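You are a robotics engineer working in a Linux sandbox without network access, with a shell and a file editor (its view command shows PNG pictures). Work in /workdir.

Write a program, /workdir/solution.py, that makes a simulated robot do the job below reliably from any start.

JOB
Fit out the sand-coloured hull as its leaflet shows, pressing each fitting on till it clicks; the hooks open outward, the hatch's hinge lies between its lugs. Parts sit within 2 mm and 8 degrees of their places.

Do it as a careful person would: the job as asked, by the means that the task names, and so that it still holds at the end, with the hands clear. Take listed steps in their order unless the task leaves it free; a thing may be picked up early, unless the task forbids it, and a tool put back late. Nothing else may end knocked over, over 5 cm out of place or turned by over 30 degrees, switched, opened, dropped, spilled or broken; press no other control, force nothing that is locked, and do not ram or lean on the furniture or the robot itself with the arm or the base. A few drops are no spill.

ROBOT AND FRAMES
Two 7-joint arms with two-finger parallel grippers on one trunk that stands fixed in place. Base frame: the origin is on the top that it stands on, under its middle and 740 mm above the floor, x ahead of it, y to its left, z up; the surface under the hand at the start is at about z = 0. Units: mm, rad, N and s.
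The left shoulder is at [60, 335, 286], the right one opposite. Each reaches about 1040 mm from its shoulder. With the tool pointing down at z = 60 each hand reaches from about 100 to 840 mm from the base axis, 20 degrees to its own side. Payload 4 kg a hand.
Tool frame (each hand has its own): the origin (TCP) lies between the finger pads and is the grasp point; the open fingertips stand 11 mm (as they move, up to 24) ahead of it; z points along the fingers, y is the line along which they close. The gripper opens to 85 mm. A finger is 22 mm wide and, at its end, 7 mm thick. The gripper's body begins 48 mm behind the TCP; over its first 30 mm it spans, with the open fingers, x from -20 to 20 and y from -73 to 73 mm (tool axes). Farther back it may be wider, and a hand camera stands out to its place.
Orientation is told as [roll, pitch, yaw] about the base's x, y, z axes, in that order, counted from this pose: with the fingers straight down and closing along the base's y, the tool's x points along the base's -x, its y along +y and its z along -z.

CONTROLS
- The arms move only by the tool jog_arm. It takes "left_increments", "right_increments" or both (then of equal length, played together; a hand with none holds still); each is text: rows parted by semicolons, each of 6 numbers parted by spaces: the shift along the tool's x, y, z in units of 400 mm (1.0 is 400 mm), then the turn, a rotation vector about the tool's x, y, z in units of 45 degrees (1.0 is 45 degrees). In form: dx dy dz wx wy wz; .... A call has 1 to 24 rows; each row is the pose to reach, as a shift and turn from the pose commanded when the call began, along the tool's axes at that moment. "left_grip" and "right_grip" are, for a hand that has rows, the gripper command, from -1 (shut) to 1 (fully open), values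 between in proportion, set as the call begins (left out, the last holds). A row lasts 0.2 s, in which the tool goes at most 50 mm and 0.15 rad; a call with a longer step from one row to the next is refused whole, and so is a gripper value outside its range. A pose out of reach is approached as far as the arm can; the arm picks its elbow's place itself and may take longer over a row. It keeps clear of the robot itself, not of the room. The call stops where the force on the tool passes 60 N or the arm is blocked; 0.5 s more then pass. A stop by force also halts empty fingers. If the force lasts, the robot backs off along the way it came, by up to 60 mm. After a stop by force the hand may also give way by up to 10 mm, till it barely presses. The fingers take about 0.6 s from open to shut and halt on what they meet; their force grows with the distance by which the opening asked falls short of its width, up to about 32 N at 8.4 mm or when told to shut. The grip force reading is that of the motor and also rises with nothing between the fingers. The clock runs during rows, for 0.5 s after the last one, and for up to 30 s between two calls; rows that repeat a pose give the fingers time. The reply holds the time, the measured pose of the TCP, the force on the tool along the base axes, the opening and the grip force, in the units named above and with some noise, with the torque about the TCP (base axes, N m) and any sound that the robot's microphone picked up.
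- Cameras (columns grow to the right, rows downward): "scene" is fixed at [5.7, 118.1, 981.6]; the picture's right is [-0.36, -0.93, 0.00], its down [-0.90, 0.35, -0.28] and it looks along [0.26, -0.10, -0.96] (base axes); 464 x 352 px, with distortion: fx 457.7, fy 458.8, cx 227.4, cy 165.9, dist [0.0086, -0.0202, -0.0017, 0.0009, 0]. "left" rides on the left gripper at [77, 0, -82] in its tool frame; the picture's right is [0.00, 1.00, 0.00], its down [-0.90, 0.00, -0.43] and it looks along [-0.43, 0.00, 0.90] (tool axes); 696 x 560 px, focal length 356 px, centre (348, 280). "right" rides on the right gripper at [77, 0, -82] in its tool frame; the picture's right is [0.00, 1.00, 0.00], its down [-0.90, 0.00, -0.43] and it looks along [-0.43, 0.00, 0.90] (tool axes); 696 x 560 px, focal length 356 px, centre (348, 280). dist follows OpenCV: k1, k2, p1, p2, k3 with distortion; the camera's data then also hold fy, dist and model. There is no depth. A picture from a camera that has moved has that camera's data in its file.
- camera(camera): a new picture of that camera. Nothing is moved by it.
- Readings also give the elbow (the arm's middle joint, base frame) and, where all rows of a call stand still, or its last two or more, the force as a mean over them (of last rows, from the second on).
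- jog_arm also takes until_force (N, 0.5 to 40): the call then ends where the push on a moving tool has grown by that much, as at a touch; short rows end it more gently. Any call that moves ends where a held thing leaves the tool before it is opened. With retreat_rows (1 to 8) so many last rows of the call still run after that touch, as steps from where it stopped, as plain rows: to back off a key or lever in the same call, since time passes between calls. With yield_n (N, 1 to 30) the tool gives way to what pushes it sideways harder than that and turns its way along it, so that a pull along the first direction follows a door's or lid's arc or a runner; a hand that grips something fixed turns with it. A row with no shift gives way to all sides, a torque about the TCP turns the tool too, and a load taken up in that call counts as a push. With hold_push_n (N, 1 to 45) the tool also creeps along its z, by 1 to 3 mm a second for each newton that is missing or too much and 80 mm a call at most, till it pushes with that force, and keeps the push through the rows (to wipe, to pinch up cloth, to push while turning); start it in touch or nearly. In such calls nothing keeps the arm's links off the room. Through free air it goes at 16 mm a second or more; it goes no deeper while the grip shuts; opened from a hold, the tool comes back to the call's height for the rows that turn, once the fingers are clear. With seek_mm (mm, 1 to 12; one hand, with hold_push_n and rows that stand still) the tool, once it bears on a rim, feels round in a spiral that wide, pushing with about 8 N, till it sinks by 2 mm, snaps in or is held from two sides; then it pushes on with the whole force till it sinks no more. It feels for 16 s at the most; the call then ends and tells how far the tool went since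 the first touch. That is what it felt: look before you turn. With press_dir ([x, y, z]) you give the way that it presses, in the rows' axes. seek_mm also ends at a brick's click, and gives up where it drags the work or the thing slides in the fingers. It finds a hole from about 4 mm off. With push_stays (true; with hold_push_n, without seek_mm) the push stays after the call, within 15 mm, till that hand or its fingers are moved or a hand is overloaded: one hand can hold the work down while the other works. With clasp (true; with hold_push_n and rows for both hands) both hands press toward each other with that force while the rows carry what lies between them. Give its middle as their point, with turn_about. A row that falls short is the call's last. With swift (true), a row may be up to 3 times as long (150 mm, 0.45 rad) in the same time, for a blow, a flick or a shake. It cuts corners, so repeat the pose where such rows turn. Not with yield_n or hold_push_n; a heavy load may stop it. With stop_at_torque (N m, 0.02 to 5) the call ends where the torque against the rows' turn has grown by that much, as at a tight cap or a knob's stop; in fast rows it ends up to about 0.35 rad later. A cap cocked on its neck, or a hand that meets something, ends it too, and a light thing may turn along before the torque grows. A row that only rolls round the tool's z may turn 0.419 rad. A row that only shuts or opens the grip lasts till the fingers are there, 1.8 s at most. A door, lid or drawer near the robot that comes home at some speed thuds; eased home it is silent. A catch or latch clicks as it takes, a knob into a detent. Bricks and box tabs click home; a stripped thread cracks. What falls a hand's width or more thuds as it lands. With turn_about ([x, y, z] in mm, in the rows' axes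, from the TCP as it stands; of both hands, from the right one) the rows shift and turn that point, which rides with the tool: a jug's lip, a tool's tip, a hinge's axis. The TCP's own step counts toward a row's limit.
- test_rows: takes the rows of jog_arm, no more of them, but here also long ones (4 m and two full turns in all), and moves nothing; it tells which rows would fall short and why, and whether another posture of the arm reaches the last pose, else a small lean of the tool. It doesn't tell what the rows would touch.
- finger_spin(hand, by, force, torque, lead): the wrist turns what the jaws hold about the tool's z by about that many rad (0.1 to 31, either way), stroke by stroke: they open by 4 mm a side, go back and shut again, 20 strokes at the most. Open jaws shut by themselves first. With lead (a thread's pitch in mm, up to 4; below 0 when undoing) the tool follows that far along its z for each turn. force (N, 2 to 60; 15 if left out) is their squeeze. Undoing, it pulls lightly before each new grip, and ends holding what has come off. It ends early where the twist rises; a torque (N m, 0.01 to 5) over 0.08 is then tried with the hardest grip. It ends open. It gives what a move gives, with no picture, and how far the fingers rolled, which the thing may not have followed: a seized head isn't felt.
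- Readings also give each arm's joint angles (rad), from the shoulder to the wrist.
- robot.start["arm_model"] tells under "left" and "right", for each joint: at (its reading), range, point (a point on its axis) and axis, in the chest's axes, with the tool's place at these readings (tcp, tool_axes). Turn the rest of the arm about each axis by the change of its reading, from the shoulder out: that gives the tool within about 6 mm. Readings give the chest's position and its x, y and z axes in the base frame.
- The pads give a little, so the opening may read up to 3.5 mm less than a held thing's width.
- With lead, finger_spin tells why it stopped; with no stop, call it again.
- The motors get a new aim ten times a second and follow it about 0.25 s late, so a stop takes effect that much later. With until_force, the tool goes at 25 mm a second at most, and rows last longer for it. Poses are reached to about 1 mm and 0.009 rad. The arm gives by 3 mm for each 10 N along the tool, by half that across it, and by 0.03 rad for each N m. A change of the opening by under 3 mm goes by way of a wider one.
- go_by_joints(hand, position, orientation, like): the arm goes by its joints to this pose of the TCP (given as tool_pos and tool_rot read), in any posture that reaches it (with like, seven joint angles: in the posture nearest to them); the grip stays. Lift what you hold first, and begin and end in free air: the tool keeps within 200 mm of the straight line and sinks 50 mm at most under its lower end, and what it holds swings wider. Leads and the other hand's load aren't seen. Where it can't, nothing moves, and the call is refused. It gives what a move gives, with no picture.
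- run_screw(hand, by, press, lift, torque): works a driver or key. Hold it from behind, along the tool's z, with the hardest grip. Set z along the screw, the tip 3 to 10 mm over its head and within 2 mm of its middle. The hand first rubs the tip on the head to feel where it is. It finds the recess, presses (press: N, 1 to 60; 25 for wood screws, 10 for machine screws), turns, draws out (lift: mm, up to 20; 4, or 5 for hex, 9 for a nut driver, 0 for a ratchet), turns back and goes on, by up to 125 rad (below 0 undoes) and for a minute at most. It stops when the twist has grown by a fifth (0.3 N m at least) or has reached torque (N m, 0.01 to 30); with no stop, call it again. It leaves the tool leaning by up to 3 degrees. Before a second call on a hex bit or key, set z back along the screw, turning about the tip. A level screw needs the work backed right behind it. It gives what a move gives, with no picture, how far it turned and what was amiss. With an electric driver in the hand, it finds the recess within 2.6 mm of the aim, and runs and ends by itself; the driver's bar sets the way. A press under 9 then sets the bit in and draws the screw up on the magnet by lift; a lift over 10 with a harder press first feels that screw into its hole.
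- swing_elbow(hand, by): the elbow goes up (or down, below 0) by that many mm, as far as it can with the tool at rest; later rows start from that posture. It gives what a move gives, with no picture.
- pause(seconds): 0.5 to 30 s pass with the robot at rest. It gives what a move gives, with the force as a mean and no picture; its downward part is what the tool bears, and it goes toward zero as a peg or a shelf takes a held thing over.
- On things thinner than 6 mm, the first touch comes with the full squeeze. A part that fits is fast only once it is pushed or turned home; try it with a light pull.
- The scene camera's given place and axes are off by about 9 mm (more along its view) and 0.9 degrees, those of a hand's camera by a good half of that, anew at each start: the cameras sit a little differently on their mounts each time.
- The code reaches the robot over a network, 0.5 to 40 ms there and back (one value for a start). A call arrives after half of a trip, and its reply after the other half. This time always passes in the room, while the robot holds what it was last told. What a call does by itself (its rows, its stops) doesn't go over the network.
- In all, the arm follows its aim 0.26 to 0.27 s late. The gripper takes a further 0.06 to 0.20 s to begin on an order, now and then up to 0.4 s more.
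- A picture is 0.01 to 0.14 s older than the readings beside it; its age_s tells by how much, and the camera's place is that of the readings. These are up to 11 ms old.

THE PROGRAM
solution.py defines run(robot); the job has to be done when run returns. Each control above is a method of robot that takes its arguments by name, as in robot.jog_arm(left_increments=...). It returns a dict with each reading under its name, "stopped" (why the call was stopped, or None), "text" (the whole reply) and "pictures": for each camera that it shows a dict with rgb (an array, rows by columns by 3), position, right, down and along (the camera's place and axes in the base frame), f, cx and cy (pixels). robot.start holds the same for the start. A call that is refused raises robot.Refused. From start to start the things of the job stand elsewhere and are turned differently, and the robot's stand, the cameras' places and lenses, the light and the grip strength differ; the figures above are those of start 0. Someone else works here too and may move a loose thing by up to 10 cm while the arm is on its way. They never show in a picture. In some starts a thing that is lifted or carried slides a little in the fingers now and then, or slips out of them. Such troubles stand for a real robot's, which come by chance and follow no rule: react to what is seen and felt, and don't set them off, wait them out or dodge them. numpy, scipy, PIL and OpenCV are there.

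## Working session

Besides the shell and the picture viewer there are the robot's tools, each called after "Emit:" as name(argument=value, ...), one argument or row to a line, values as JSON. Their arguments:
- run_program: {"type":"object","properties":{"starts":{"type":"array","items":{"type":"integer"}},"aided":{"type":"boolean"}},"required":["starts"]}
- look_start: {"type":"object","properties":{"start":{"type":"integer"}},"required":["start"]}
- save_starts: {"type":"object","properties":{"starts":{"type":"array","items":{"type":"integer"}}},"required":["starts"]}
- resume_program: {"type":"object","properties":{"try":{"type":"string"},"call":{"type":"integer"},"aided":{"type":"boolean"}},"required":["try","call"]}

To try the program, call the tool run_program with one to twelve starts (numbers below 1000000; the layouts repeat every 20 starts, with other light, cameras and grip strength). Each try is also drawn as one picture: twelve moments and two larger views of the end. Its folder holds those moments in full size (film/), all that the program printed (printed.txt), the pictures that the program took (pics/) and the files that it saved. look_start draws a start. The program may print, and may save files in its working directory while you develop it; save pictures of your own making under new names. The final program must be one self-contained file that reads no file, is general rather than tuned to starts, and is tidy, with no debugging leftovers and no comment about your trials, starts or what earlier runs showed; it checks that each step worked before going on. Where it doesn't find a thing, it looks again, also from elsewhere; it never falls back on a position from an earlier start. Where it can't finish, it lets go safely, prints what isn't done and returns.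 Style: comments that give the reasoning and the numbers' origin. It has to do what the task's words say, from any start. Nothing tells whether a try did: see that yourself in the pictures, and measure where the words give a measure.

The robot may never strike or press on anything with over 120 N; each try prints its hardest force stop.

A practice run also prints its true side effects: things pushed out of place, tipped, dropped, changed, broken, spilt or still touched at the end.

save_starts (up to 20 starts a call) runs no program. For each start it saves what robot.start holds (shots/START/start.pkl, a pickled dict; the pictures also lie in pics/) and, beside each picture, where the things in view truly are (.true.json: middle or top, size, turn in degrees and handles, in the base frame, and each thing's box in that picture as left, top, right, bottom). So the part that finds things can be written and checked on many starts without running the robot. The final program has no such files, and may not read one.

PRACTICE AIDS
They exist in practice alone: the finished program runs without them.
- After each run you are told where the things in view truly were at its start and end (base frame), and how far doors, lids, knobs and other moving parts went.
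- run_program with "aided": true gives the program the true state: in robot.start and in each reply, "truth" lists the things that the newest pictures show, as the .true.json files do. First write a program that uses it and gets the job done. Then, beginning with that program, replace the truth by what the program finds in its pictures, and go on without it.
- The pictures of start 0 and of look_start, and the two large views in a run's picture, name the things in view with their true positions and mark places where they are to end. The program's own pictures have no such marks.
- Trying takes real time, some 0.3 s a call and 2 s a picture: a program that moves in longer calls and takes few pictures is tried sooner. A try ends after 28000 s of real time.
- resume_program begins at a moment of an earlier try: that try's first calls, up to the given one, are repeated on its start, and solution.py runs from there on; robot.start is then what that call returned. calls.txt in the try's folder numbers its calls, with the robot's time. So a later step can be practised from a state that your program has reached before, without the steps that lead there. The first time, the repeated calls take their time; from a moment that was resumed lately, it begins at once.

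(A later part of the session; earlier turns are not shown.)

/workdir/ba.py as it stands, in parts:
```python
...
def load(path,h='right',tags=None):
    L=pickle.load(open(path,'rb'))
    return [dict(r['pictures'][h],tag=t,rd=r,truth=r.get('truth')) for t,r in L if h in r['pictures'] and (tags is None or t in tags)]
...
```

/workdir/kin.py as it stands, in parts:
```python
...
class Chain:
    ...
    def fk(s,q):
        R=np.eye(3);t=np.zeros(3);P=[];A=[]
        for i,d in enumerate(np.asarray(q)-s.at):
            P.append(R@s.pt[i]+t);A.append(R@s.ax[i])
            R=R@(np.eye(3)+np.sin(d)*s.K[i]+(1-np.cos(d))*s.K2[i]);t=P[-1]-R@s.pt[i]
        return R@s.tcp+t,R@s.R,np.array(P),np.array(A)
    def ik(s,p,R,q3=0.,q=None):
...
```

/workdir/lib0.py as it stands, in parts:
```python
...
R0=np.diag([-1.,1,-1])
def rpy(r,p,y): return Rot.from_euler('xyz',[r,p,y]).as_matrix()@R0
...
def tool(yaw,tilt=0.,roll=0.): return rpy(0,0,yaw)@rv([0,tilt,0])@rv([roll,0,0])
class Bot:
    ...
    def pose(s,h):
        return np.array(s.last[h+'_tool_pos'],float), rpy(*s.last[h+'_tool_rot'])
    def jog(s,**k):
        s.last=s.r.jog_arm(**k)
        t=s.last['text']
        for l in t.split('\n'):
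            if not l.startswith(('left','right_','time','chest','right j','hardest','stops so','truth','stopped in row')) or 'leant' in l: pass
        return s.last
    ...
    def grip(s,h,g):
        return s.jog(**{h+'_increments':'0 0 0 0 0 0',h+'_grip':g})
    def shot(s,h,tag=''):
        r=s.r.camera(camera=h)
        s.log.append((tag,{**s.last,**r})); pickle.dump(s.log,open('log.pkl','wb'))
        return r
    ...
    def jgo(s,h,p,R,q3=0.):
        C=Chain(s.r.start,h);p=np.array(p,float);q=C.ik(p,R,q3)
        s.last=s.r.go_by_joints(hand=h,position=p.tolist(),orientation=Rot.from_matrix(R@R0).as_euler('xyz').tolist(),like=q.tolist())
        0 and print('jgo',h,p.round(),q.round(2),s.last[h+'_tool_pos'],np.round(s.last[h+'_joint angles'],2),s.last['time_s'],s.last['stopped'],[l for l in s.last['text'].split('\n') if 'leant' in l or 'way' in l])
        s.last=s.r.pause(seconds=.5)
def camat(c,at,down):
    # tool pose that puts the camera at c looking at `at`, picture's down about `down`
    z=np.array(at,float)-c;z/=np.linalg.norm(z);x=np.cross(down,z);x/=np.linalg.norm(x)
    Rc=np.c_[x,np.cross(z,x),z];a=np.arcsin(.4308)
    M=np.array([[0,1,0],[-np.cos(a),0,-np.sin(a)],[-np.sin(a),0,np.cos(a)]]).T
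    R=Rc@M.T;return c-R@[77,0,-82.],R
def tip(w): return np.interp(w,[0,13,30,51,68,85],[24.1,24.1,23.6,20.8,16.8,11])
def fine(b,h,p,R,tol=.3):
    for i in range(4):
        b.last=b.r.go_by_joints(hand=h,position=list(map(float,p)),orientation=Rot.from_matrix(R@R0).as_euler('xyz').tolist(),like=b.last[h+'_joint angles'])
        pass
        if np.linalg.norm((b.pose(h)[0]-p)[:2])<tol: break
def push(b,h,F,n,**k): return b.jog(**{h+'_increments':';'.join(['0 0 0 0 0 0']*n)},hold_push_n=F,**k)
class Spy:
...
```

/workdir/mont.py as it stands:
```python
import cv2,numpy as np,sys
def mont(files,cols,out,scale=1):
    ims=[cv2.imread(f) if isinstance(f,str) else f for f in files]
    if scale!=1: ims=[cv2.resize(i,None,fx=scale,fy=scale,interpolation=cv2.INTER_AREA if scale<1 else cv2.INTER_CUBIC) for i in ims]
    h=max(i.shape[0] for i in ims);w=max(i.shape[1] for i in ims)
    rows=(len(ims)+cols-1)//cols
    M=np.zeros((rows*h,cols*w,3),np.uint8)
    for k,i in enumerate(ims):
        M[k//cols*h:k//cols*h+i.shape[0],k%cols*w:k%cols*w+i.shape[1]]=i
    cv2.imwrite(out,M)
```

View /workdir/v/a.png

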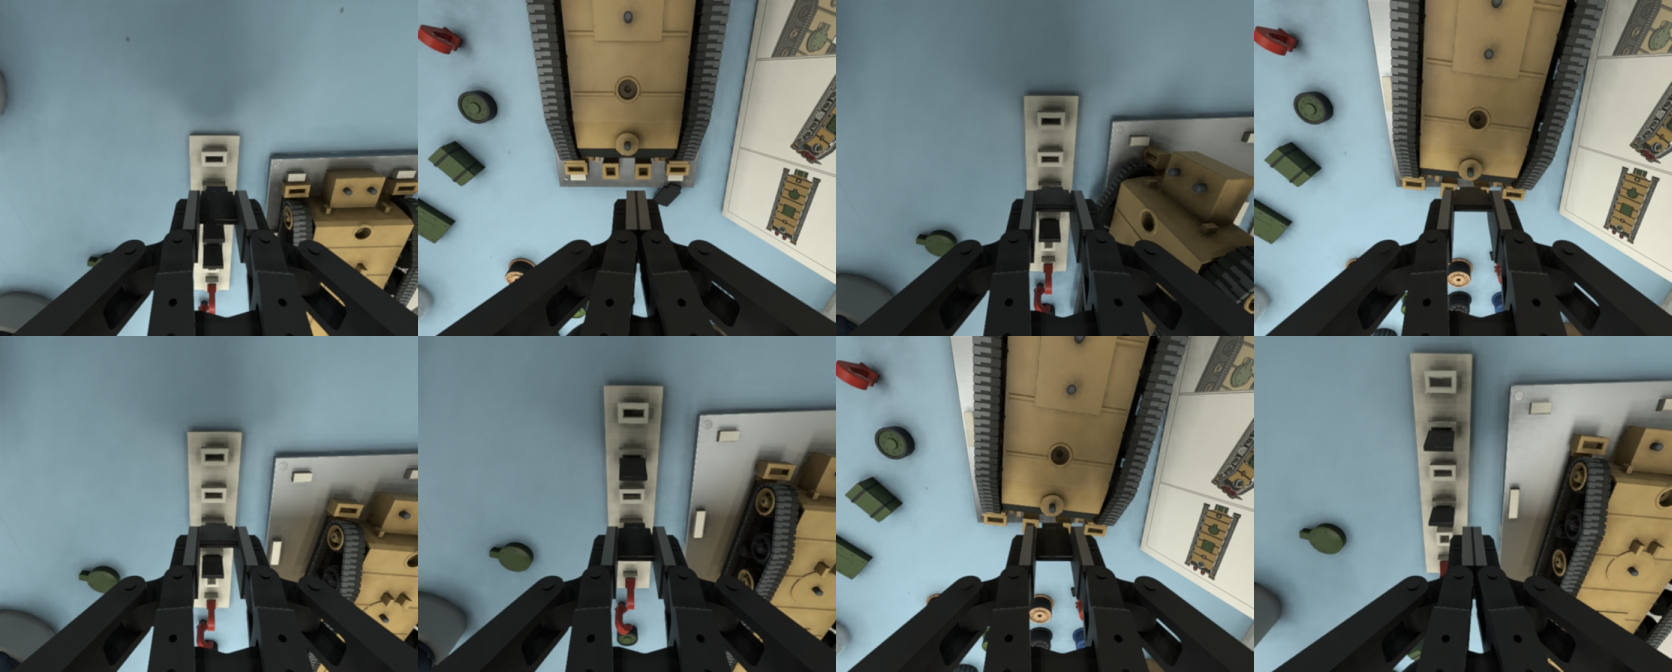

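```bash
cd /workdir; awk '/^#/{n=substr($1,2)+0} n>=19&&n<=27' runs/013_start29/replies.txt | grep -v "^left\|^chest\|^head\|^$\|elbow" | cut -c1-170 | grep -v "joint angles\|tool_rot\|grasp_force\|torque" | paste -sd' ' | sed 's/#/\n#/g' | sed "s/'orientation.*time_s/t/" | cut -c1-330; ls runs/013_start29/film
```

```text
#19 go_by_joints {'hand': 'right', 'position': [283.0, 214.0, 50.83529411764706], t: 40.8 right_tool_pos: [282.0, 214.0, 50.6] right_ft_force: [0.1, 0.0, 0.3] right_grip_width: 33.9 
#20 go_by_joints {'hand': 'right', 'position': [283.0, 214.0, 50.83529411764706], t: 41.5 right_tool_pos: [282.7, 213.8, 50.9] right_ft_force: [-0.7, 0.2, -0.5] right_grip_width: 33.9 
#21 go_by_joints {'hand': 'right', 'position': [283.0, 214.0, 50.83529411764706], t: 42.3 right_tool_pos: [282.7, 213.8, 50.9] right_ft_force: [-0.1, 1.0, 0.6] right_grip_width: 33.9 
#22 go_by_joints {'hand': 'right', 'position': [283.0, 214.0, 50.83529411764706], t: 43.1 right_tool_pos: [282.7, 213.8, 50.8] right_ft_force: [0.5, 0.1, -0.4] right_grip_width: 33.9 
#23 jog_arm {'right_increments': '0 0 0 0 0 0', 'right_grip': -1} time_s: 44.2 right_tool_pos: [282.7, 213.8, 50.8] right_ft_force: [-0.6, 0.7, 0.1] right_mean force: [-0.07, 0.04, 0.27] right_grip_width: 22.0 right joints allow a turn about the tool's z of: [4.014, -3.316] 
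#24 go_by_joints {'hand': 'right', 'position': [283.0, 214.0, 110.0], t: 45.4 right_tool_pos: [282.7, 213.9, 109.9] right_ft_force: [-0.4, 0.6, 0.1] right_grip_width: 22.0 
#25 camera {'camera': 'right'} taken 
#26 go_by_joints {'hand': 'right', 'position': [420.0, -80.0, 130.0], t: 48.0 right_tool_pos: [419.9, -79.9, 130.5] right_ft_force: [0.4, 0.2, 0.2] right_grip_width: 22.0 
#27 pause {'seconds': 0.5} time_s: 49.0 right_tool_pos: [419.8, -79.7, 130.1] right_ft_force: [-0.2, 0.4, 0.3] right_mean force: [-0.05, -0.27, 0.08] right_grip_width: 22.0
00_0s.png
01_23s.png
02_34s.png
03_41s.png
04_54s.png
05_65s.png
06_77s.png
07_90s.png
08_104s.png
09_110s.png
10_127s.png
11_136s.png
```

View /workdir/runs/013_start29/film.png

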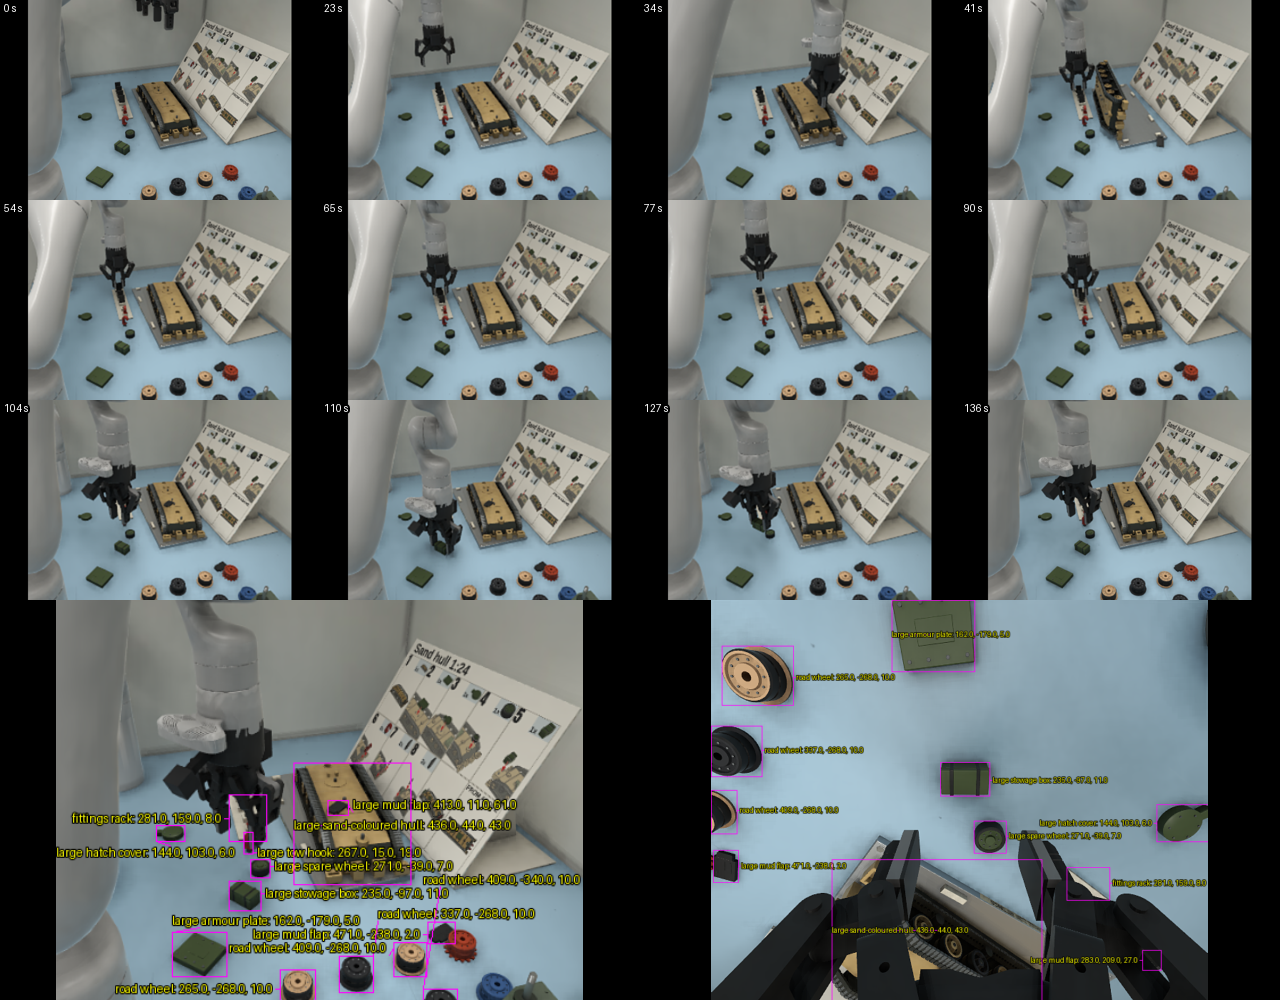

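```bash
cd /workdir; python - <<'E'
import pickle,numpy as np
from lib0 import *
for s in range(20):
    st=pickle.load(open(f'shots/{s}/start.pkl','rb'));o=[]
    for h in('left','right'):
        p=st['pictures'][h];R=rpy(*st[h+'_tool_rot']);o.append((p['rgb'].shape[:2],round(p['f'],1),p['cx'],p['cy'],(R.T@(np.array(p['position'])-st[h+'_tool_pos'])).round().tolist(),(R.T@p['along']).round(2).tolist(),p.get('dist')))
    if s<4 or s==19: print(s,o[0],o[1][1], list(p))
    else: print(s,o[0][1],o[1][1],o[0][4],o[0][6],end='; ')
print(st['arm_model']['left']['range'],st['arm_model']['left']['point'])
E
cat > e3.py <<'E'
def run(robot):
    robot=Spy(robot)
    b=Bot(robot); P=np.pi; A=np.array; h='right'
    def jg(h,p,R):
        for i in range(3):
            b.jgo(h,p,R)
            if np.linalg.norm(b.pose(h)[0]-p)<3: return
        raise Exception('not there')
    jg('left',A([330,335,600]),tool(-1))
    J=[('box',A([149,26]),-117,40,14,0),('plate',A([187,97]),-127,44,3,0),('hatch',A([202.4,236]),-95,36,3,0),('wheel',A([235,-113]),-90,30,5,0),
       ('hook',A([268,81]),-94,8,35,7),('flap',A([273.4,154]),-94,22,35,8)]
    for n,xy,y0,w,tz,fz in J:
      try:
        z=tz+tip(w);R=tool(np.radians(y0))
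        jg(h,A([*xy,150]),R); b.grip(h,(w+12)/42.5-1)
        fine(b,h,A([*xy,z]),R)
        b.grip(h,-1)
        fine(b,h,A([*xy,150]),R,9)
        X=A([400,-40,260.])
        jg(h,X,tool(-P/2))
        p,Q=camat(X+[0,125,-30],X+[0,0,-30],A([0,0,-1.]))
        if Q[2,0]<0: p,Q=camat(X+[0,125,-30],X+[0,0,-30],A([0,0,1.]))
        b.grip('left',1);jg('left',p,Q);b.shot('left',n)
        for y in (0,P/2-.3): jg(h,X,tool(y));b.shot('left',n)
        jg(h,X+[0,-20,-20],tool(-P/2,1.1));b.shot('left',n)
        jg(h,X,tool(-P/2))
        jg('left',A([330,335,600]),tool(-1))
        if n=='flap': xy=A([230,-30]);z-=8
        jg(h,A([*xy,150]),R)
        fine(b,h,A([*xy,z+8]),R);push(b,h,1.5,7)
        b.grip(h,(w+12)/42.5-1)
        fine(b,h,A([*xy,130]),R,9)
        r=b.shot(h,n);print([(t['centre'],t['tilt']) for t in r['truth'] if n in t['name']])
      except robot.Refused as e: print(e);return
E
cat lib0.py kin.py e3.py > solution.py
```

```text
0 ((560, 696), 356.0, 348.0, 280.0, [78.0, 0.0, -82.0], [-0.43, 0.0, 0.9], None) 356.0 ['position', 'right', 'down', 'along', 'f', 'cx', 'cy', 'age_s', 'rgb']
1 ((560, 696), 356.0, 348.0, 280.0, [77.0, 0.0, -82.0], [-0.43, -0.0, 0.9], None) 356.0 ['position', 'right', 'down', 'along', 'f', 'cx', 'cy', 'age_s', 'rgb']
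2 ((560, 696), 356.0, 348.0, 280.0, [77.0, -0.0, -82.0], [-0.43, 0.0, 0.9], None) 356.0 ['position', 'right', 'down', 'along', 'f', 'cx', 'cy', 'age_s', 'rgb']
3 ((560, 696), 356.0, 348.0, 280.0, [76.0, -0.0, -82.0], [-0.43, 0.0, 0.9], None) 356.0 ['position', 'right', 'down', 'along', 'f', 'cx', 'cy', 'age_s', 'rgb']
4 356.0 356.0 [77.0, 1.0, -82.0] None; 5 356.0 356.0 [78.0, -0.0, -82.0] None; 6 356.0 356.0 [76.0, -0.0, -82.0] None; 7 356.0 356.0 [77.0, -0.0, -82.0] None; 8 356.0 356.0 [76.0, 1.0, -82.0] None; 9 356.0 356.0 [77.0, 0.0, -82.0] None; 10 356.0 356.0 [77.0, -0.0, -82.0] None; 11 356.0 356.0 [78.0, 0.0, -82.0] None; 12 356.0 356.0 [77.0, 1.0, -82.0] None; 13 356.0 356.0 [77.0, -0.0, -82.0] None; 14 356.0 356.0 [77.0, 0.0, -82.0] None; 15 356.0 356.0 [76.0, -0.0, -79.0] None; 16 356.0 356.0 [77.0, 1.0, -82.0] None; 17 356.0 356.0 [78.0, 0.0, -82.0] None; 18 356.0 356.0 [78.0, -1.0, -82.0] None; 19 ((560, 696), 356.0, 348.0, 280.0, [77.0, -1.0, -82.0], [-0.43, -0.0, 0.9], None) 356.0 ['position', 'right', 'down', 'along', 'f', 'cx', 'cy', 'age_s', 'rgb']
[[-3.05433, 3.05433], [-2.19911, 2.19911], [-3.05433, 3.05433], [0.03491, 2.53073], [-3.05433, 3.05433], [-2.04204, 2.04204], [-3.05433, 3.05433]] [[60.0, 330.0, -128.3], [63.8, 333.8, 0.0], [86.7, 319.6, 208.8], [106.6, 294.8, 416.8], [299.1, 343.9, 353.5], [396.2, 371.8, 321.7], [396.4, 371.7, 154.2]]
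```

Emit:
run_program(
  starts=[24],
  aided=true,
)

```text
start 24: the program crashed; ended at 0 s after 1 calls; force stops 0; side effects: none; picture: runs/014_start24/film.png
truly, at the start (base frame, mm): large mud flap middle [280.0, 262.0, 27.0], turned -94.0 degrees; large mud flap middle [278.0, 226.0, 27.0], turned -94.0 degrees; large mud flap middle [276.0, 190.0, 27.0], turned -94.0 degrees; large mud flap middle [273.0, 154.0, 27.0], turned -94.0 degrees; large tow hook middle [271.0, 115.0, 26.0], turned -94.0 degrees; large tow hook middle [268.0, 79.0, 26.0], turned -94.0 degrees; large spare wheel middle [235.0, -113.0, 7.0], turned -135.0 degrees; large armour plate middle [187.0, 97.0, 5.0], turned -127.0 degrees; large hatch cover middle [202.0, 231.0, 6.0], turned 85.0 degrees; large stowage box middle [149.0, 26.0, 11.0], turned 63.0 degrees; large sand-coloured hull middle [415.0, 65.0, 36.0], turned -90.0 degrees; fittings rack middle [274.0, 172.0, 8.0], turned -94.0 degrees; leaflet middle [628.0, 18.0, 133.0], turned -90.0 degrees; road wheel middle [409.0, -268.0, 10.0], turned -90.0 degrees; road wheel middle [337.0, -268.0, 10.0], turned -90.0 degrees; toothed drive wheel middle [481.0, -268.0, 10.0], turned -90.0 degrees
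truly, at the end (base frame, mm): large mud flap middle [280.0, 262.0, 27.0], turned -94.0 degrees; large mud flap middle [278.0, 226.0, 27.0], turned -94.0 degrees; large mud flap middle [276.0, 190.0, 27.0], turned -94.0 degrees; large mud flap middle [273.0, 154.0, 27.0], turned -94.0 degrees; large tow hook middle [271.0, 115.0, 26.0], turned -94.0 degrees; large tow hook middle [268.0, 79.0, 26.0], turned -94.0 degrees; large spare wheel middle [235.0, -113.0, 7.0], turned -135.0 degrees; large armour plate middle [187.0, 97.0, 5.0], turned -127.0 degrees; large hatch cover middle [202.0, 231.0, 6.0], turned 85.0 degrees; large stowage box middle [149.0, 26.0, 11.0], turned 63.0 degrees; large sand-coloured hull middle [415.0, 65.0, 36.0], turned -90.0 degrees; fittings rack middle [274.0, 172.0, 8.0], turned -94.0 degrees; leaflet middle [628.0, 18.0, 133.0], turned -90.0 degrees; road wheel middle [409.0, -268.0, 10.0], turned -90.0 degrees; road wheel middle [337.0, -268.0, 10.0], turned -90.0 degrees; toothed drive wheel middle [481.0, -268.0, 10.0], turned -90.0 degrees
   !! 1 go_by_joints it found no way there; nothing moved
Traceback (most recent call last):
  File "solution.py", line 129, in run
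    jg('left',A([330,335,600]),tool(-1))
    ~~^^^^^^^^^^^^^^^^^^^^^^^^^^^^^^^^^^
  File "solution.py", line 126, in jg
    b.jgo(h,p,R)
    ~~~~~^^^^^^^
  File "solution.py", line 64, in jgo
    s.last=s.r.go_by_joints(hand=h,position=p.tolist(),orientation=Rot.from_matrix(R@R0).as_euler('xyz').tolist(),like=q.tolist())
           ~~~~~~~~~~~~~~~~^^^^^^^^^^^^^^^^^^^^^^^^^^^^^^^^^^^^^^^^^^^^^^^^^^^^^^^^^^^^^^^^^^^^^^^^^^^^^^^^^^^^^^^^^^^^^^^^^^^^^^^
  File "solution.py", line 85, in f
    try: r=getattr(s.r,k)(**a)
           ~~~~~~~~~~~~~~^^^^^
Refused: it found no way there; nothing moved
```

```bash
cd /workdir; cat >> lib0.py <<'E'
def park(b,h):
    C=Chain(b.r.start,h);q=np.array([0,0,0,1.1,0,1.1,b.last[h+'_joint angles'][6]]);p,R=C.fk(q)[:2]
    b.last=b.r.go_by_joints(hand=h,position=p.tolist(),orientation=Rot.from_matrix(R@R0).as_euler('xyz').tolist(),like=q.tolist())
E
sed -i "s/jg('left',A(\[330,335,600\]),tool(-1))/park(b,'left')/" e3.py
python - <<'E'
import pickle,numpy as np
from lib0 import *;from kin import *
np.set_printoptions(suppress=True,precision=2)
st=pickle.load(open('shots/4/start.pkl','rb'));C=Chain(st,'left');A=np.array
print(C.fk(A([0,0,0,1.1,0,1.1,0]))[0])
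for X in (A([400,-40,260.]),A([430,0,260.]),A([450,-40,300.])):
 for d in ([0,125,-30],[-60,110,-20],[-90,90,-20]):
  for s in(1,-1):
    p,Q=camat(X+d,X+[0,0,-30],A([0,0,s*1.]));print(X,d,s,p,Q[:,0],C.ik(p,Q))
E
```

```text
[590.68 328.3  667.05]
[400. -40. 260.] [0, 125, -30] 1 [400.   -22.17 264.16] [ 0.    0.43 -0.9 ] [ 0.21  0.45  0.    2.14 -1.49  1.09 -0.62]
[400. -40. 260.] [0, 125, -30] -1 [400.   -22.17 195.84] [0.   0.43 0.9 ] [ 0.21  1.37  0.    1.98  1.46 -2.05  0.23]
[400. -40. 260.] [-60, 110, -20] 1 [392.46 -26.17 265.53] [-0.24  0.44 -0.87] [ 0.53  0.21  0.    2.44 -2.32  0.65 -0.41]
[400. -40. 260.] [-60, 110, -20] -1 [389.86 -21.4  197.42] [-0.17  0.31  0.93] [ 0.47  1.48  0.    2.37 -2.16  2.45 -2.52]
[400. -40. 260.] [-90, 90, -20] 1 [387.44 -27.44 265.66] [-0.35  0.35 -0.87] [ 0.88  0.18  0.    2.49 -0.15 -0.58 -3.06]
[400. -40. 260.] [-90, 90, -20] -1 [383.66 -23.66 197.55] [-0.25  0.25  0.93] [0.89 1.53 0.   2.43 2.88 2.75 2.94]
[430.   0. 260.] [0, 125, -30] 1 [430.    17.83 264.16] [ 0.    0.43 -0.9 ] [ 0.09  0.48  0.    2.07 -1.38  1.16 -0.65]
[430.   0. 260.] [0, 125, -30] -1 [430.    17.83 195.84] [0.   0.43 0.9 ] [ 0.09  1.36  0.    1.91  1.55 -2.02  0.14]
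[430.   0. 260.] [-60, 110, -20] 1 [422.46  13.83 265.53] [-0.24  0.44 -0.87] [ 0.33  0.23  0.    2.41 -2.07  0.73 -0.51]
[430.   0. 260.] [-60, 110, -20] -1 [419.86  18.6  197.42] [-0.17  0.31  0.93] [ 0.25  1.45  0.    2.34 -1.98  2.3  -2.51]
[430.   0. 260.] [-90, 90, -20] 1 [417.44  12.56 265.66] [-0.35  0.35 -0.87] [ 0.64  0.16  0.    2.51  0.22 -0.58  3.03]
[430.   0. 260.] [-90, 90, -20] -1 [413.66  16.34 197.55] [-0.25  0.25  0.93] [ 0.63  1.55  0.    2.44 -2.74  2.76 -2.82]
[450. -40. 300.] [0, 125, -30] 1 [450.   -22.17 304.16] [ 0.    0.43 -0.9 ] [ 0.18  0.44  0.    1.94 -1.37  1.13 -0.84]
[450. -40. 300.] [0, 125, -30] -1 [450.   -22.17 235.84] [0.   0.43 0.9 ] [ 0.18  1.25  0.    1.9   1.39 -2.02  0.01]
[450. -40. 300.] [-60, 110, -20] 1 [442.46 -26.17 305.53] [-0.24  0.44 -0.87] [ 0.44  0.18  0.    2.25 -1.95  0.58 -0.77]
[450. -40. 300.] [-60, 110, -20] -1 [439.86 -21.4  237.42] [-0.17  0.31  0.93] [ 0.38  1.28  0.    2.34 -2.25  2.27 -2.75]
[450. -40. 300.] [-90, 90, -20] 1 [437.44 -27.44 305.66] [-0.35  0.35 -0.87] [ 0.72  0.12  0.    2.33  0.15 -0.36  3.03]
[450. -40. 300.] [-90, 90, -20] -1 [433.66 -23.66 237.55] [-0.25  0.25  0.93] [ 0.72  1.34  0.    2.43 -3.03  2.56 -3.07]
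```

```bash
cd /workdir; python - <<'E'
import pickle,numpy as np
from lib0 import *;from kin import *
np.set_printoptions(suppress=True,precision=3)
for s in (0,19):
  st=pickle.load(open(f'shots/{s}/start.pkl','rb'))
  for h in ('left','right'):
    C=Chain(st,h);t,R,P,A=C.fk(np.zeros(7));print(h,t,R.round(2).tolist());
    if s==0: print(np.c_[P,A])
print([k for k in st])
E
python -c "
from mont import mont
mont(['shots/%d/pics/000_scene.png'%i for i in (3,4,5,10,11,16,18,19,13)],3,'v/a.png',1.2)"
```

```text
left [  60.183  328.46  1330.517] [[-1.0, -0.0, -0.0], [0.0, -1.0, 0.0], [-0.0, 0.0, 1.0]]
[[  60.166  329.788  157.5      0.       0.      -1.   ]
 [  60.16   335.192  285.8      0.       1.       0.   ]
 [  60.136  341.567  496.219    0.      -0.       1.   ]
 [  60.158  335.206  706.603    0.       1.       0.   ]
 [  60.114  328.825  915.046   -0.      -0.       1.   ]
 [  60.164  328.651 1021.017    0.       1.       0.   ]
 [  60.185  328.45  1188.417   -0.       0.       1.   ]]
right [  59.885 -328.853 1330.53 ] [[-1.0, -0.0, 0.0], [0.0, -1.0, -0.0], [0.0, -0.0, 1.0]]
[[  60.034 -330.212  157.5      0.       0.       1.   ]
 [  60.036 -335.603  285.8      0.       1.       0.   ]
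 [  60.003 -341.971  496.203   -0.       0.      -1.   ]
 [  59.998 -335.586  706.617    0.       1.       0.   ]
 [  60.077 -329.248  915.089    0.       0.      -1.   ]
 [  59.992 -329.076 1021.03     0.       1.       0.   ]
 [  59.961 -328.892 1188.53    -0.       0.      -1.   ]]
left [  59.903  328.463 1330.277] [[-1.0, -0.0, -0.0], [0.0, -1.0, -0.0], [-0.0, -0.0, 1.0]]
right [  59.766 -328.858 1330.332] [[-1.0, -0.0, -0.0], [0.0, -1.0, 0.0], [-0.0, 0.0, 1.0]]
['stopped', 'text', 'time_s', 'left_tool_pos', 'left_tool_rot', 'left_ft_force', 'left_wrist_torque', 'left_grip_width', 'left_grasp_force', 'left_joint angles', 'left_elbow', 'right_tool_pos', 'right_tool_rot', 'right_ft_force', 'right_wrist_torque', 'right_grip_width', 'right_grasp_force', 'right_joint angles', 'right_elbow', 'chest position', 'chest axes', 'pictures', 'arm_model']
```

View /workdir/v/a.png

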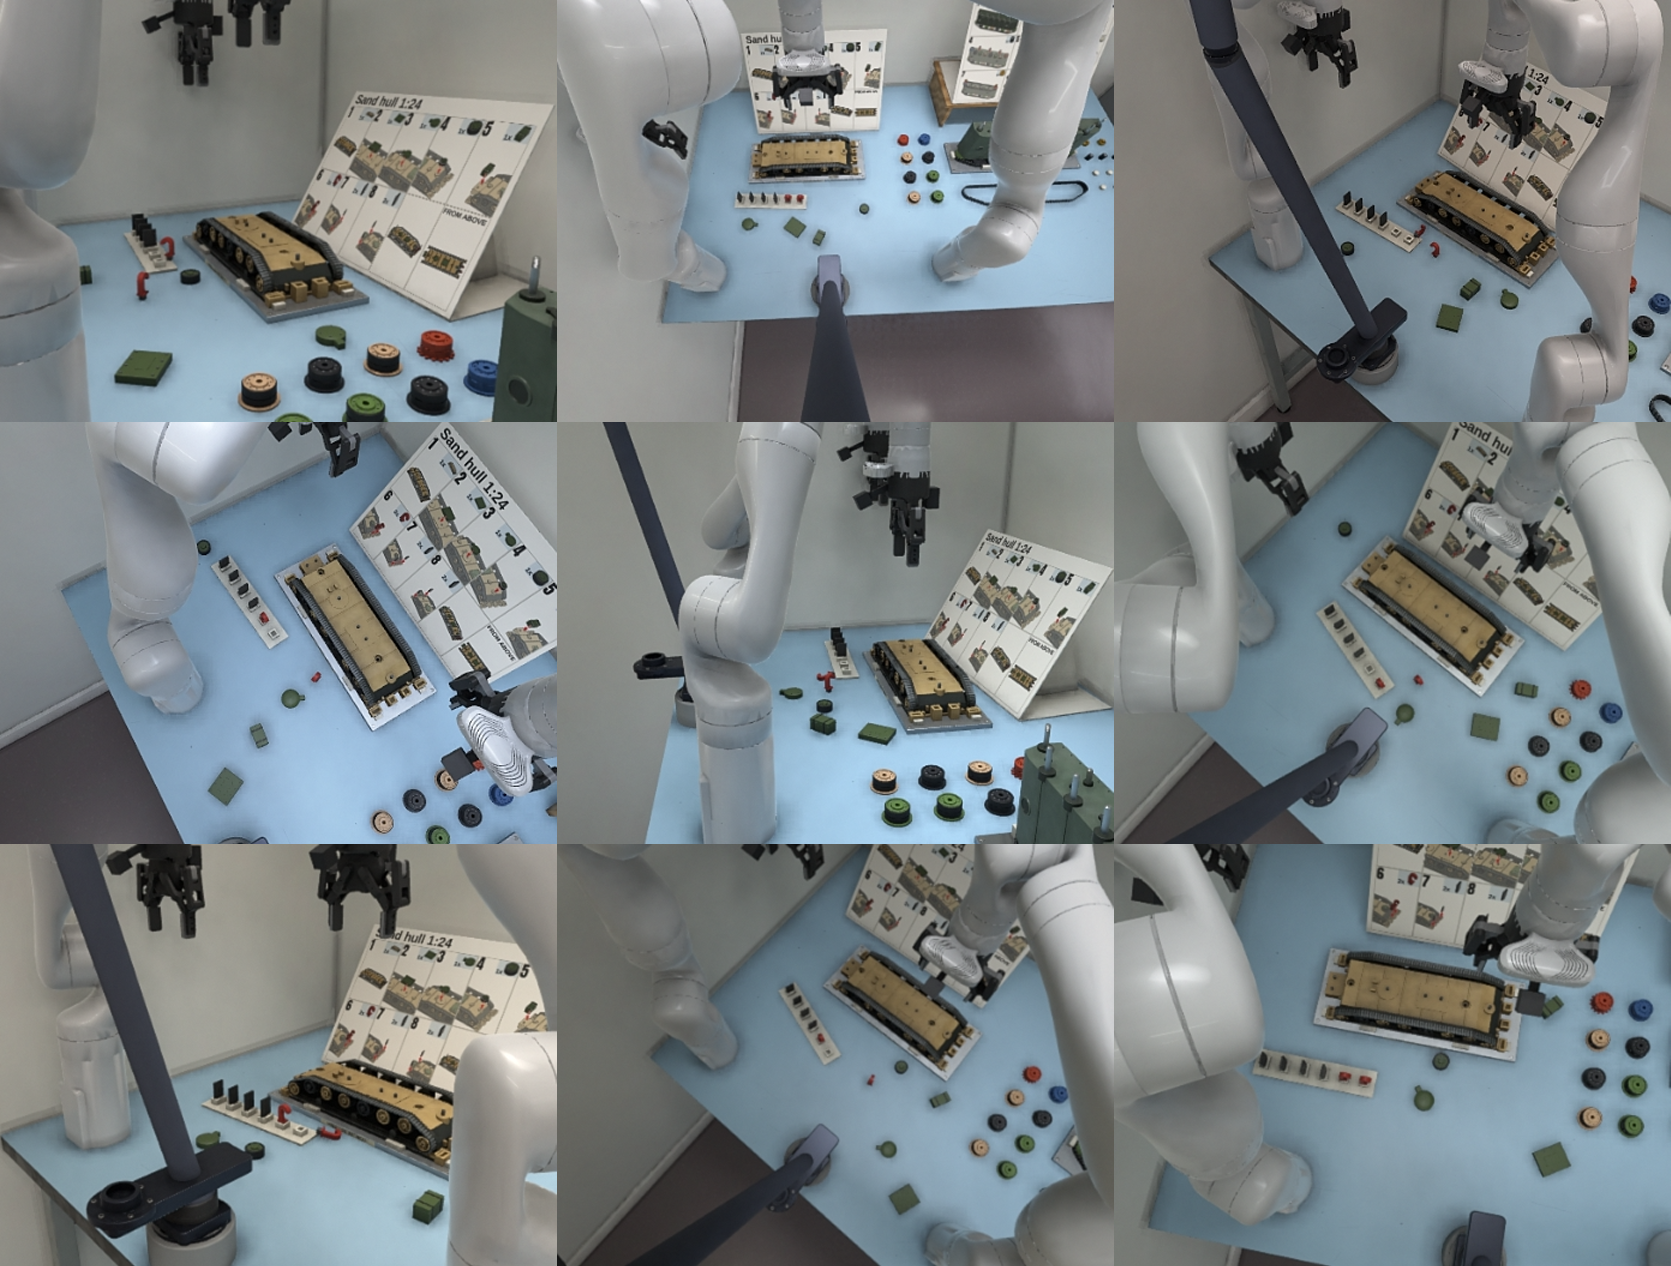

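```bash
cd /workdir; cat > e4.py <<'E'
def run(robot):
    robot=Spy(robot)
    b=Bot(robot); P=np.pi; A=np.array; h='right'
    def jg(p,R):
        for i in range(3):
            b.jgo(h,p,R)
            if np.linalg.norm(b.pose(h)[0]-p)<3: return
        raise Exception('not there')
    park(b,'left')
    S=A([300,-170.])
    def photos(n,tag):
        b.grip(h,1)
        for y,t in ((0,0),(-P/2,-.35),(-P,-.35)):
            R=tool(y,t);c=A([*S,10])-150*(R@[-.43,0,.903]);jg(c-R@[77,0,-82.],R);r=b.shot(h,n+'_'+tag)
        T=[t for t in r['truth'] if n in t['name'] and np.linalg.norm(t['centre'][:2]-S)<45]
        print(n,tag,[(t['centre'],t['yaw'],t['tilt']) for t in T]);return A(T[0]['centre']) if T else None
    def xfer(c0,R0_,w,c1,R1,F=1.5):
        # c0,c1: centres at pick and put-down
        d=6
        while min(c[2]+d*R[2,2]-11*abs(R[2,0]) for c,R in((c0,R0_),(c1,R1)))<1: d-=.25
        p0=c0+R0_[:,2]*(d-tip(w));p1=c1+R1[:,2]*(d-tip(w))
        jg(p0+[0,0,90],R0_);b.grip(h,(w+12)/42.5-1);fine(b,h,p0,R0_);b.grip(h,-1);w1=b.last['right_grip_width']
        fine(b,h,p0+[0,0,70],R0_,9);b.shot(h,'hand');jg(p1+[0,0,70],R1);fine(b,h,p1+[0,0,4],R1)
        dn=' '.join('%.5f'%v for v in R1.T@[0,0,-7/400])+' 0 0 0'
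        b.jog(right_increments=dn,until_force=F);print('  d',d,'w',w1,'dz',round(b.pose(h)[0][2]-p1[2],1),b.last['right_ft_force'])
        b.grip(h,(w+12)/42.5-1);fine(b,h,p1+[0,0,90],R1,9)
    up,dn=tool(0,np.radians(52)),tool(-P,-np.radians(38))
    C=lambda z:A([*S,z])
    # flap: stand, lay, stand, lay ...
    xfer(A([273.4,154,34.]),tool(np.radians(-94)),22,C(26),tool(0));photos('flap','stand')
    xfer(C(26),up,22,C(2.5)+[0,0,0],dn);c=photos('flap','flat')
    xfer(C(2.5),dn,22,C(26),up);photos('flap','stand')
    xfer(C(26),dn,22,C(2.5),up);photos('flap','flat')
    xfer(C(2.5),up,22,C(26),dn);photos('flap','stand')
    xfer(C(26),tool(0),22,A([210,-40,26.]),tool(0))
    xfer(A([267.7,74.5,35.]),tool(np.radians(-94)),8,C(28),tool(-P/2));photos('hook','stand')
    xfer(C(27.5),up,21,C(5),dn);photos('hook','flat')
    xfer(C(5),dn,21,C(27.5),up);photos('hook','stand')
    xfer(C(28),tool(-P/2),8,A([280,-20,28.]),tool(-P/2))
    for n,xy,y0,w,hx,hz,away in (('box',[149,26],-117,40,11,11,[149,26]),('plate',[187,97],-127,44,26,5,[187,97]),('wheel',[235,-113],-90,30,15,7,[235,-113]),('hatch',[202.4,236],-95,36,18,5,[202,236])):
        xfer(A([*xy,hz]),tool(np.radians(y0)),w,C(hz),tool(0));photos(n,'up')
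        xfer(C(hz),dn,w,C(hx),up);c=photos(n,'side')
        if n in('wheel','hatch'): x=A([c[0],c[1],hx])
        else: x=C(hx)
        xfer(x,up,w,C(hz),dn) if 0 else xfer(x,tool(-P,-np.radians(38)) if 0 else up,w,C(hz),dn)
        photos(n,'next')
        xfer(C(hz),tool(0),w,A([*away,hz]),tool(np.radians(y0)))
E
python - <<'E'
import re
s=open('/workdir/e4.py').read()
# second quarter turn must continue in the same sense: pick from the other side of the part
s=s.replace("        xfer(x,up,w,C(hz),dn) if 0 else xfer(x,tool(-P,-np.radians(38)) if 0 else up,w,C(hz),dn)\n","        xfer(x,tool(0,.05),w,C(hx),tool(-P,.05));xfer(C(hx),up,w,C(hz),dn)\n")
open('/workdir/e4.py','w').write(s)
E
cat lib0.py kin.py e4.py > solution.py
```

```text
(no output)
```

Emit:
run_program(
  starts=[24],
  aided=true,
)

```text
start 24: the program crashed; ended at 1148 s after 623 calls; force stops 0; side effects: none; picture: runs/015_start24/film.png
truly, at the start (base frame, mm): large mud flap middle [280.0, 262.0, 27.0], turned -94.0 degrees; large mud flap middle [278.0, 226.0, 27.0], turned -94.0 degrees; large mud flap middle [276.0, 190.0, 27.0], turned -94.0 degrees; large mud flap middle [273.0, 154.0, 27.0], turned -94.0 degrees; large tow hook middle [271.0, 115.0, 26.0], turned -94.0 degrees; large tow hook middle [268.0, 79.0, 26.0], turned -94.0 degrees; large spare wheel middle [235.0, -113.0, 7.0], turned -135.0 degrees; large armour plate middle [187.0, 97.0, 5.0], turned -127.0 degrees; large hatch cover middle [202.0, 231.0, 6.0], turned 85.0 degrees; large stowage box middle [149.0, 26.0, 11.0], turned 63.0 degrees; large sand-coloured hull middle [415.0, 65.0, 36.0], turned -90.0 degrees; fittings rack middle [274.0, 172.0, 8.0], turned -94.0 degrees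; leaflet middle [628.0, 18.0, 133.0], turned -90.0 degrees; road wheel middle [409.0, -268.0, 10.0], turned -90.0 degrees; road wheel middle [337.0, -268.0, 10.0], turned -90.0 degrees; toothed drive wheel middle [481.0, -268.0, 10.0], turned -90.0 degrees
truly, at the end (base frame, mm): large mud flap middle [280.0, 262.0, 27.0], turned -94.0 degrees; large mud flap middle [278.0, 226.0, 27.0], turned -94.0 degrees; large mud flap middle [276.0, 190.0, 27.0], turned -94.0 degrees; large mud flap middle [263.0, -170.0, 2.0], turned -131.0 degrees; large tow hook middle [271.0, 115.0, 26.0], turned -94.0 degrees; large tow hook middle [293.0, -117.0, 11.0], turned 126.0 degrees; large spare wheel middle [235.0, -113.0, 7.0], turned -30.0 degrees; large armour plate middle [188.0, 97.0, 5.0], turned -127.0 degrees; large hatch cover middle [306.0, -219.0, 16.0], turned 90.0 degrees; large stowage box middle [145.0, 19.0, 11.0], turned 63.0 degrees; road wheel middle [337.0, -268.0, 10.0], turned -90.0 degrees; road wheel middle [265.0, -268.0, 10.0], turned -90.0 degrees; road wheel middle [265.0, -340.0, 10.0], turned -90.0 degrees; large sand-coloured hull middle [415.0, 65.0, 36.0], turned -90.0 degrees; fittings rack middle [274.0, 172.0, 8.0], turned -94.0 degrees; leaflet middle [628.0, 18.0, 133.0], turned -90.0 degrees
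, as far along as the tool got
  d -3.75 w 43.8 dz 6.7 [-0.1, 0.2, 1.9]
plate next [([300.0, -170.0, 8.0], 0.0, 174)]
   >> 461 jog_arm stopped in row 1 (right hand): the force on the tool changed by as much as was asked; the commanded pose now lies on the row's line, as far along as the tool got
  d 4.0 w 44.0 dz -0.7 [-0.4, -1.0, 1.3]
   >> 477 jog_arm stopped in row 1 (right hand): the force on the tool changed by as much as was asked; the commanded pose now lies on the row's line, as far along as the tool got
  d 6 w 29.7 dz -0.4 [-0.2, -0.9, 1.4]
wheel up [([299.0, -170.0, 7.0], -45.0, 0)]
   >> 501 jog_arm stopped in row 1 (right hand): the force on the tool changed by as much as was asked; the commanded pose now lies on the row's line, as far along as the tool got
  d -1.0 w 29.6 dz 1.0 [0.1, -0.6, 0.3]
wheel side [([299.0, -168.0, 15.0], 90.0, 90)]
   >> 527 jog_arm stopped in row 1 (right hand): the force on the tool changed by as much as was asked; the commanded pose now lies on the row's line, as far along as the tool got
  d 6 w 29.3 dz -0.3 [-0.2, 0.3, 1.1]
   >> 546 jog_arm stopped in row 1 (right hand): the force on the tool changed by as much as was asked; the commanded pose now lies on the row's line, as far along as the tool got
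  d -1.0 w 29.9 dz 0.6 [0.4, -0.5, 0.3]
wheel next [([301.0, -170.0, 7.0], 60.0, 180)]
   >> 571 jog_arm stopped in row 1 (right hand): the force on the tool changed by as much as was asked; the commanded pose now lies on the row's line, as far along as the tool got
  d 6 w 29.6 dz 0.0 [-0.2, 0.4, 1.3]
   >> 585 jog_arm stopped in row 1 (right hand): the force on the tool changed by as much as was asked; the commanded pose now lies on the row's line, as far along as the tool got
  d 4.0 w 36.0 dz 3.6 [0.2, 0.2, -0.1]
hatch up [([305.0, -170.0, 8.0], 180.0, 6)]
   >> 611 jog_arm stopped in row 1 (right hand): the force on the tool changed by as much as was asked; the commanded pose now lies on the row's line, as far along as the tool got
  d -3.75 w 35.9 dz 1.0 [-0.6, 0.9, 1.9]
hatch side []
Traceback (most recent call last):
  File "solution.py", line 166, in run
    if n in('wheel','hatch'): x=A([c[0],c[1],hx])
                                   ~^^^
TypeError: 'NoneType' object is not subscriptable
```

```bash
cd /workdir; grep -v "as was asked" runs/015_start24/printed.txt | cut -c1-110 | head -48; python -c "
from ba import *
from mont import mont
V=[p for p in load('runs/015_start24/log.pkl') if p['tag']!='hand']
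print([p['tag'] for p in V[::3]])
mont([cv2.resize(p['rgb'][200:360,268:428,::-1],None,fx=1.25,fy=1.25,interpolation=cv2.INTER_CUBIC) for p in V],9,'v/a.png')
"
```

```text
  d 6 w 22.1 dz -0.6 [-1.1, 0.0, 0.7]
flap stand [([300.0, -170.0, 19.0], 0.0, 0)]
  d -6.75 w 22.2 dz -0.3 [-0.4, -0.6, 0.6]
flap flat [([292.0, -170.0, 2.0], 0.0, 90)]
  d -6.75 w 21.8 dz 0.1 [-0.1, -0.6, 0.5]
flap stand [([300.0, -170.0, 19.0], 0.0, 0)]
  d -11.75 w 0.1 dz -0.9 [-0.3, -0.2, 1.7]
flap flat [([300.0, -170.0, 19.0], 0.0, 0)]
  d -11.75 w 0.0 dz -2.1 [-0.5, -0.4, 0.1]
flap stand [([283.0, -170.0, 2.0], 180.0, 90)]
  d 6 w 0.1 dz -3.7 [0.3, 0.1, 0.8]
  d 6 w 8.3 dz 3.9 [0.2, 1.2, 1.3]
hook stand [([300.0, -129.0, 11.0], 115.0, 90)]
  d -3.75 w 0.1 dz -1.1 [-1.0, 0.4, -0.1]
hook flat [([299.0, -126.0, 11.0], 116.0, 90)]
  d -3.75 w 0.0 dz -3.1 [0.0, 0.7, 0.1]
hook stand []
  d 6 w 0.0 dz -3.2 [0.0, -0.5, -0.2]
  d 6 w 40.0 dz 4.8 [0.2, 0.1, 1.4]
box up [([300.0, -170.0, 15.0], 180.0, 1)]
  d 2.0 w 40.0 dz 4.4 [-0.2, -0.2, 0.8]
box side [([307.0, -170.0, 14.0], -180.0, 108)]
  d 6 w 40.0 dz 2.5 [0.0, -1.1, 0.4]
  d 2.0 w 40.3 dz 2.0 [0.2, -0.2, 0.5]
box next [([308.0, -169.0, 11.0], 179.0, 180)]
  d 6 w 39.9 dz -0.1 [0.5, 0.6, 1.2]
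  d 4.0 w 44.0 dz 4.3 [0.9, -0.4, 0.0]
plate up [([300.0, -170.0, 8.0], 0.0, 6)]
  d -3.75 w 44.0 dz 0.1 [0.2, -0.1, 1.0]
plate side [([306.0, -170.0, 26.0], 0.0, 90)]
  d 6 w 44.0 dz -0.6 [-0.5, -0.5, 0.6]
  d -3.75 w 43.8 dz 6.7 [-0.1, 0.2, 1.9]
plate next [([300.0, -170.0, 8.0], 0.0, 174)]
  d 4.0 w 44.0 dz -0.7 [-0.4, -1.0, 1.3]
  d 6 w 29.7 dz -0.4 [-0.2, -0.9, 1.4]
wheel up [([299.0, -170.0, 7.0], -45.0, 0)]
  d -1.0 w 29.6 dz 1.0 [0.1, -0.6, 0.3]
wheel side [([299.0, -168.0, 15.0], 90.0, 90)]
  d 6 w 29.3 dz -0.3 [-0.2, 0.3, 1.1]
  d -1.0 w 29.9 dz 0.6 [0.4, -0.5, 0.3]
wheel next [([301.0, -170.0, 7.0], 60.0, 180)]
  d 6 w 29.6 dz 0.0 [-0.2, 0.4, 1.3]
  d 4.0 w 36.0 dz 3.6 [0.2, 0.2, -0.1]
hatch up [([305.0, -170.0, 8.0], 180.0, 6)]
  d -3.75 w 35.9 dz 1.0 [-0.6, 0.9, 1.9]
hatch side []
Traceback (most recent call last):
['flap_stand', 'flap_flat', 'flap_stand', 'flap_flat', 'flap_stand', 'hook_stand', 'hook_flat', 'hook_stand', 'box_up', 'box_side', 'box_next', 'plate_up', 'plate_side', 'plate_next', 'wheel_up', 'wheel_side', 'wheel_next', 'hatch_up', 'hatch_side']
```

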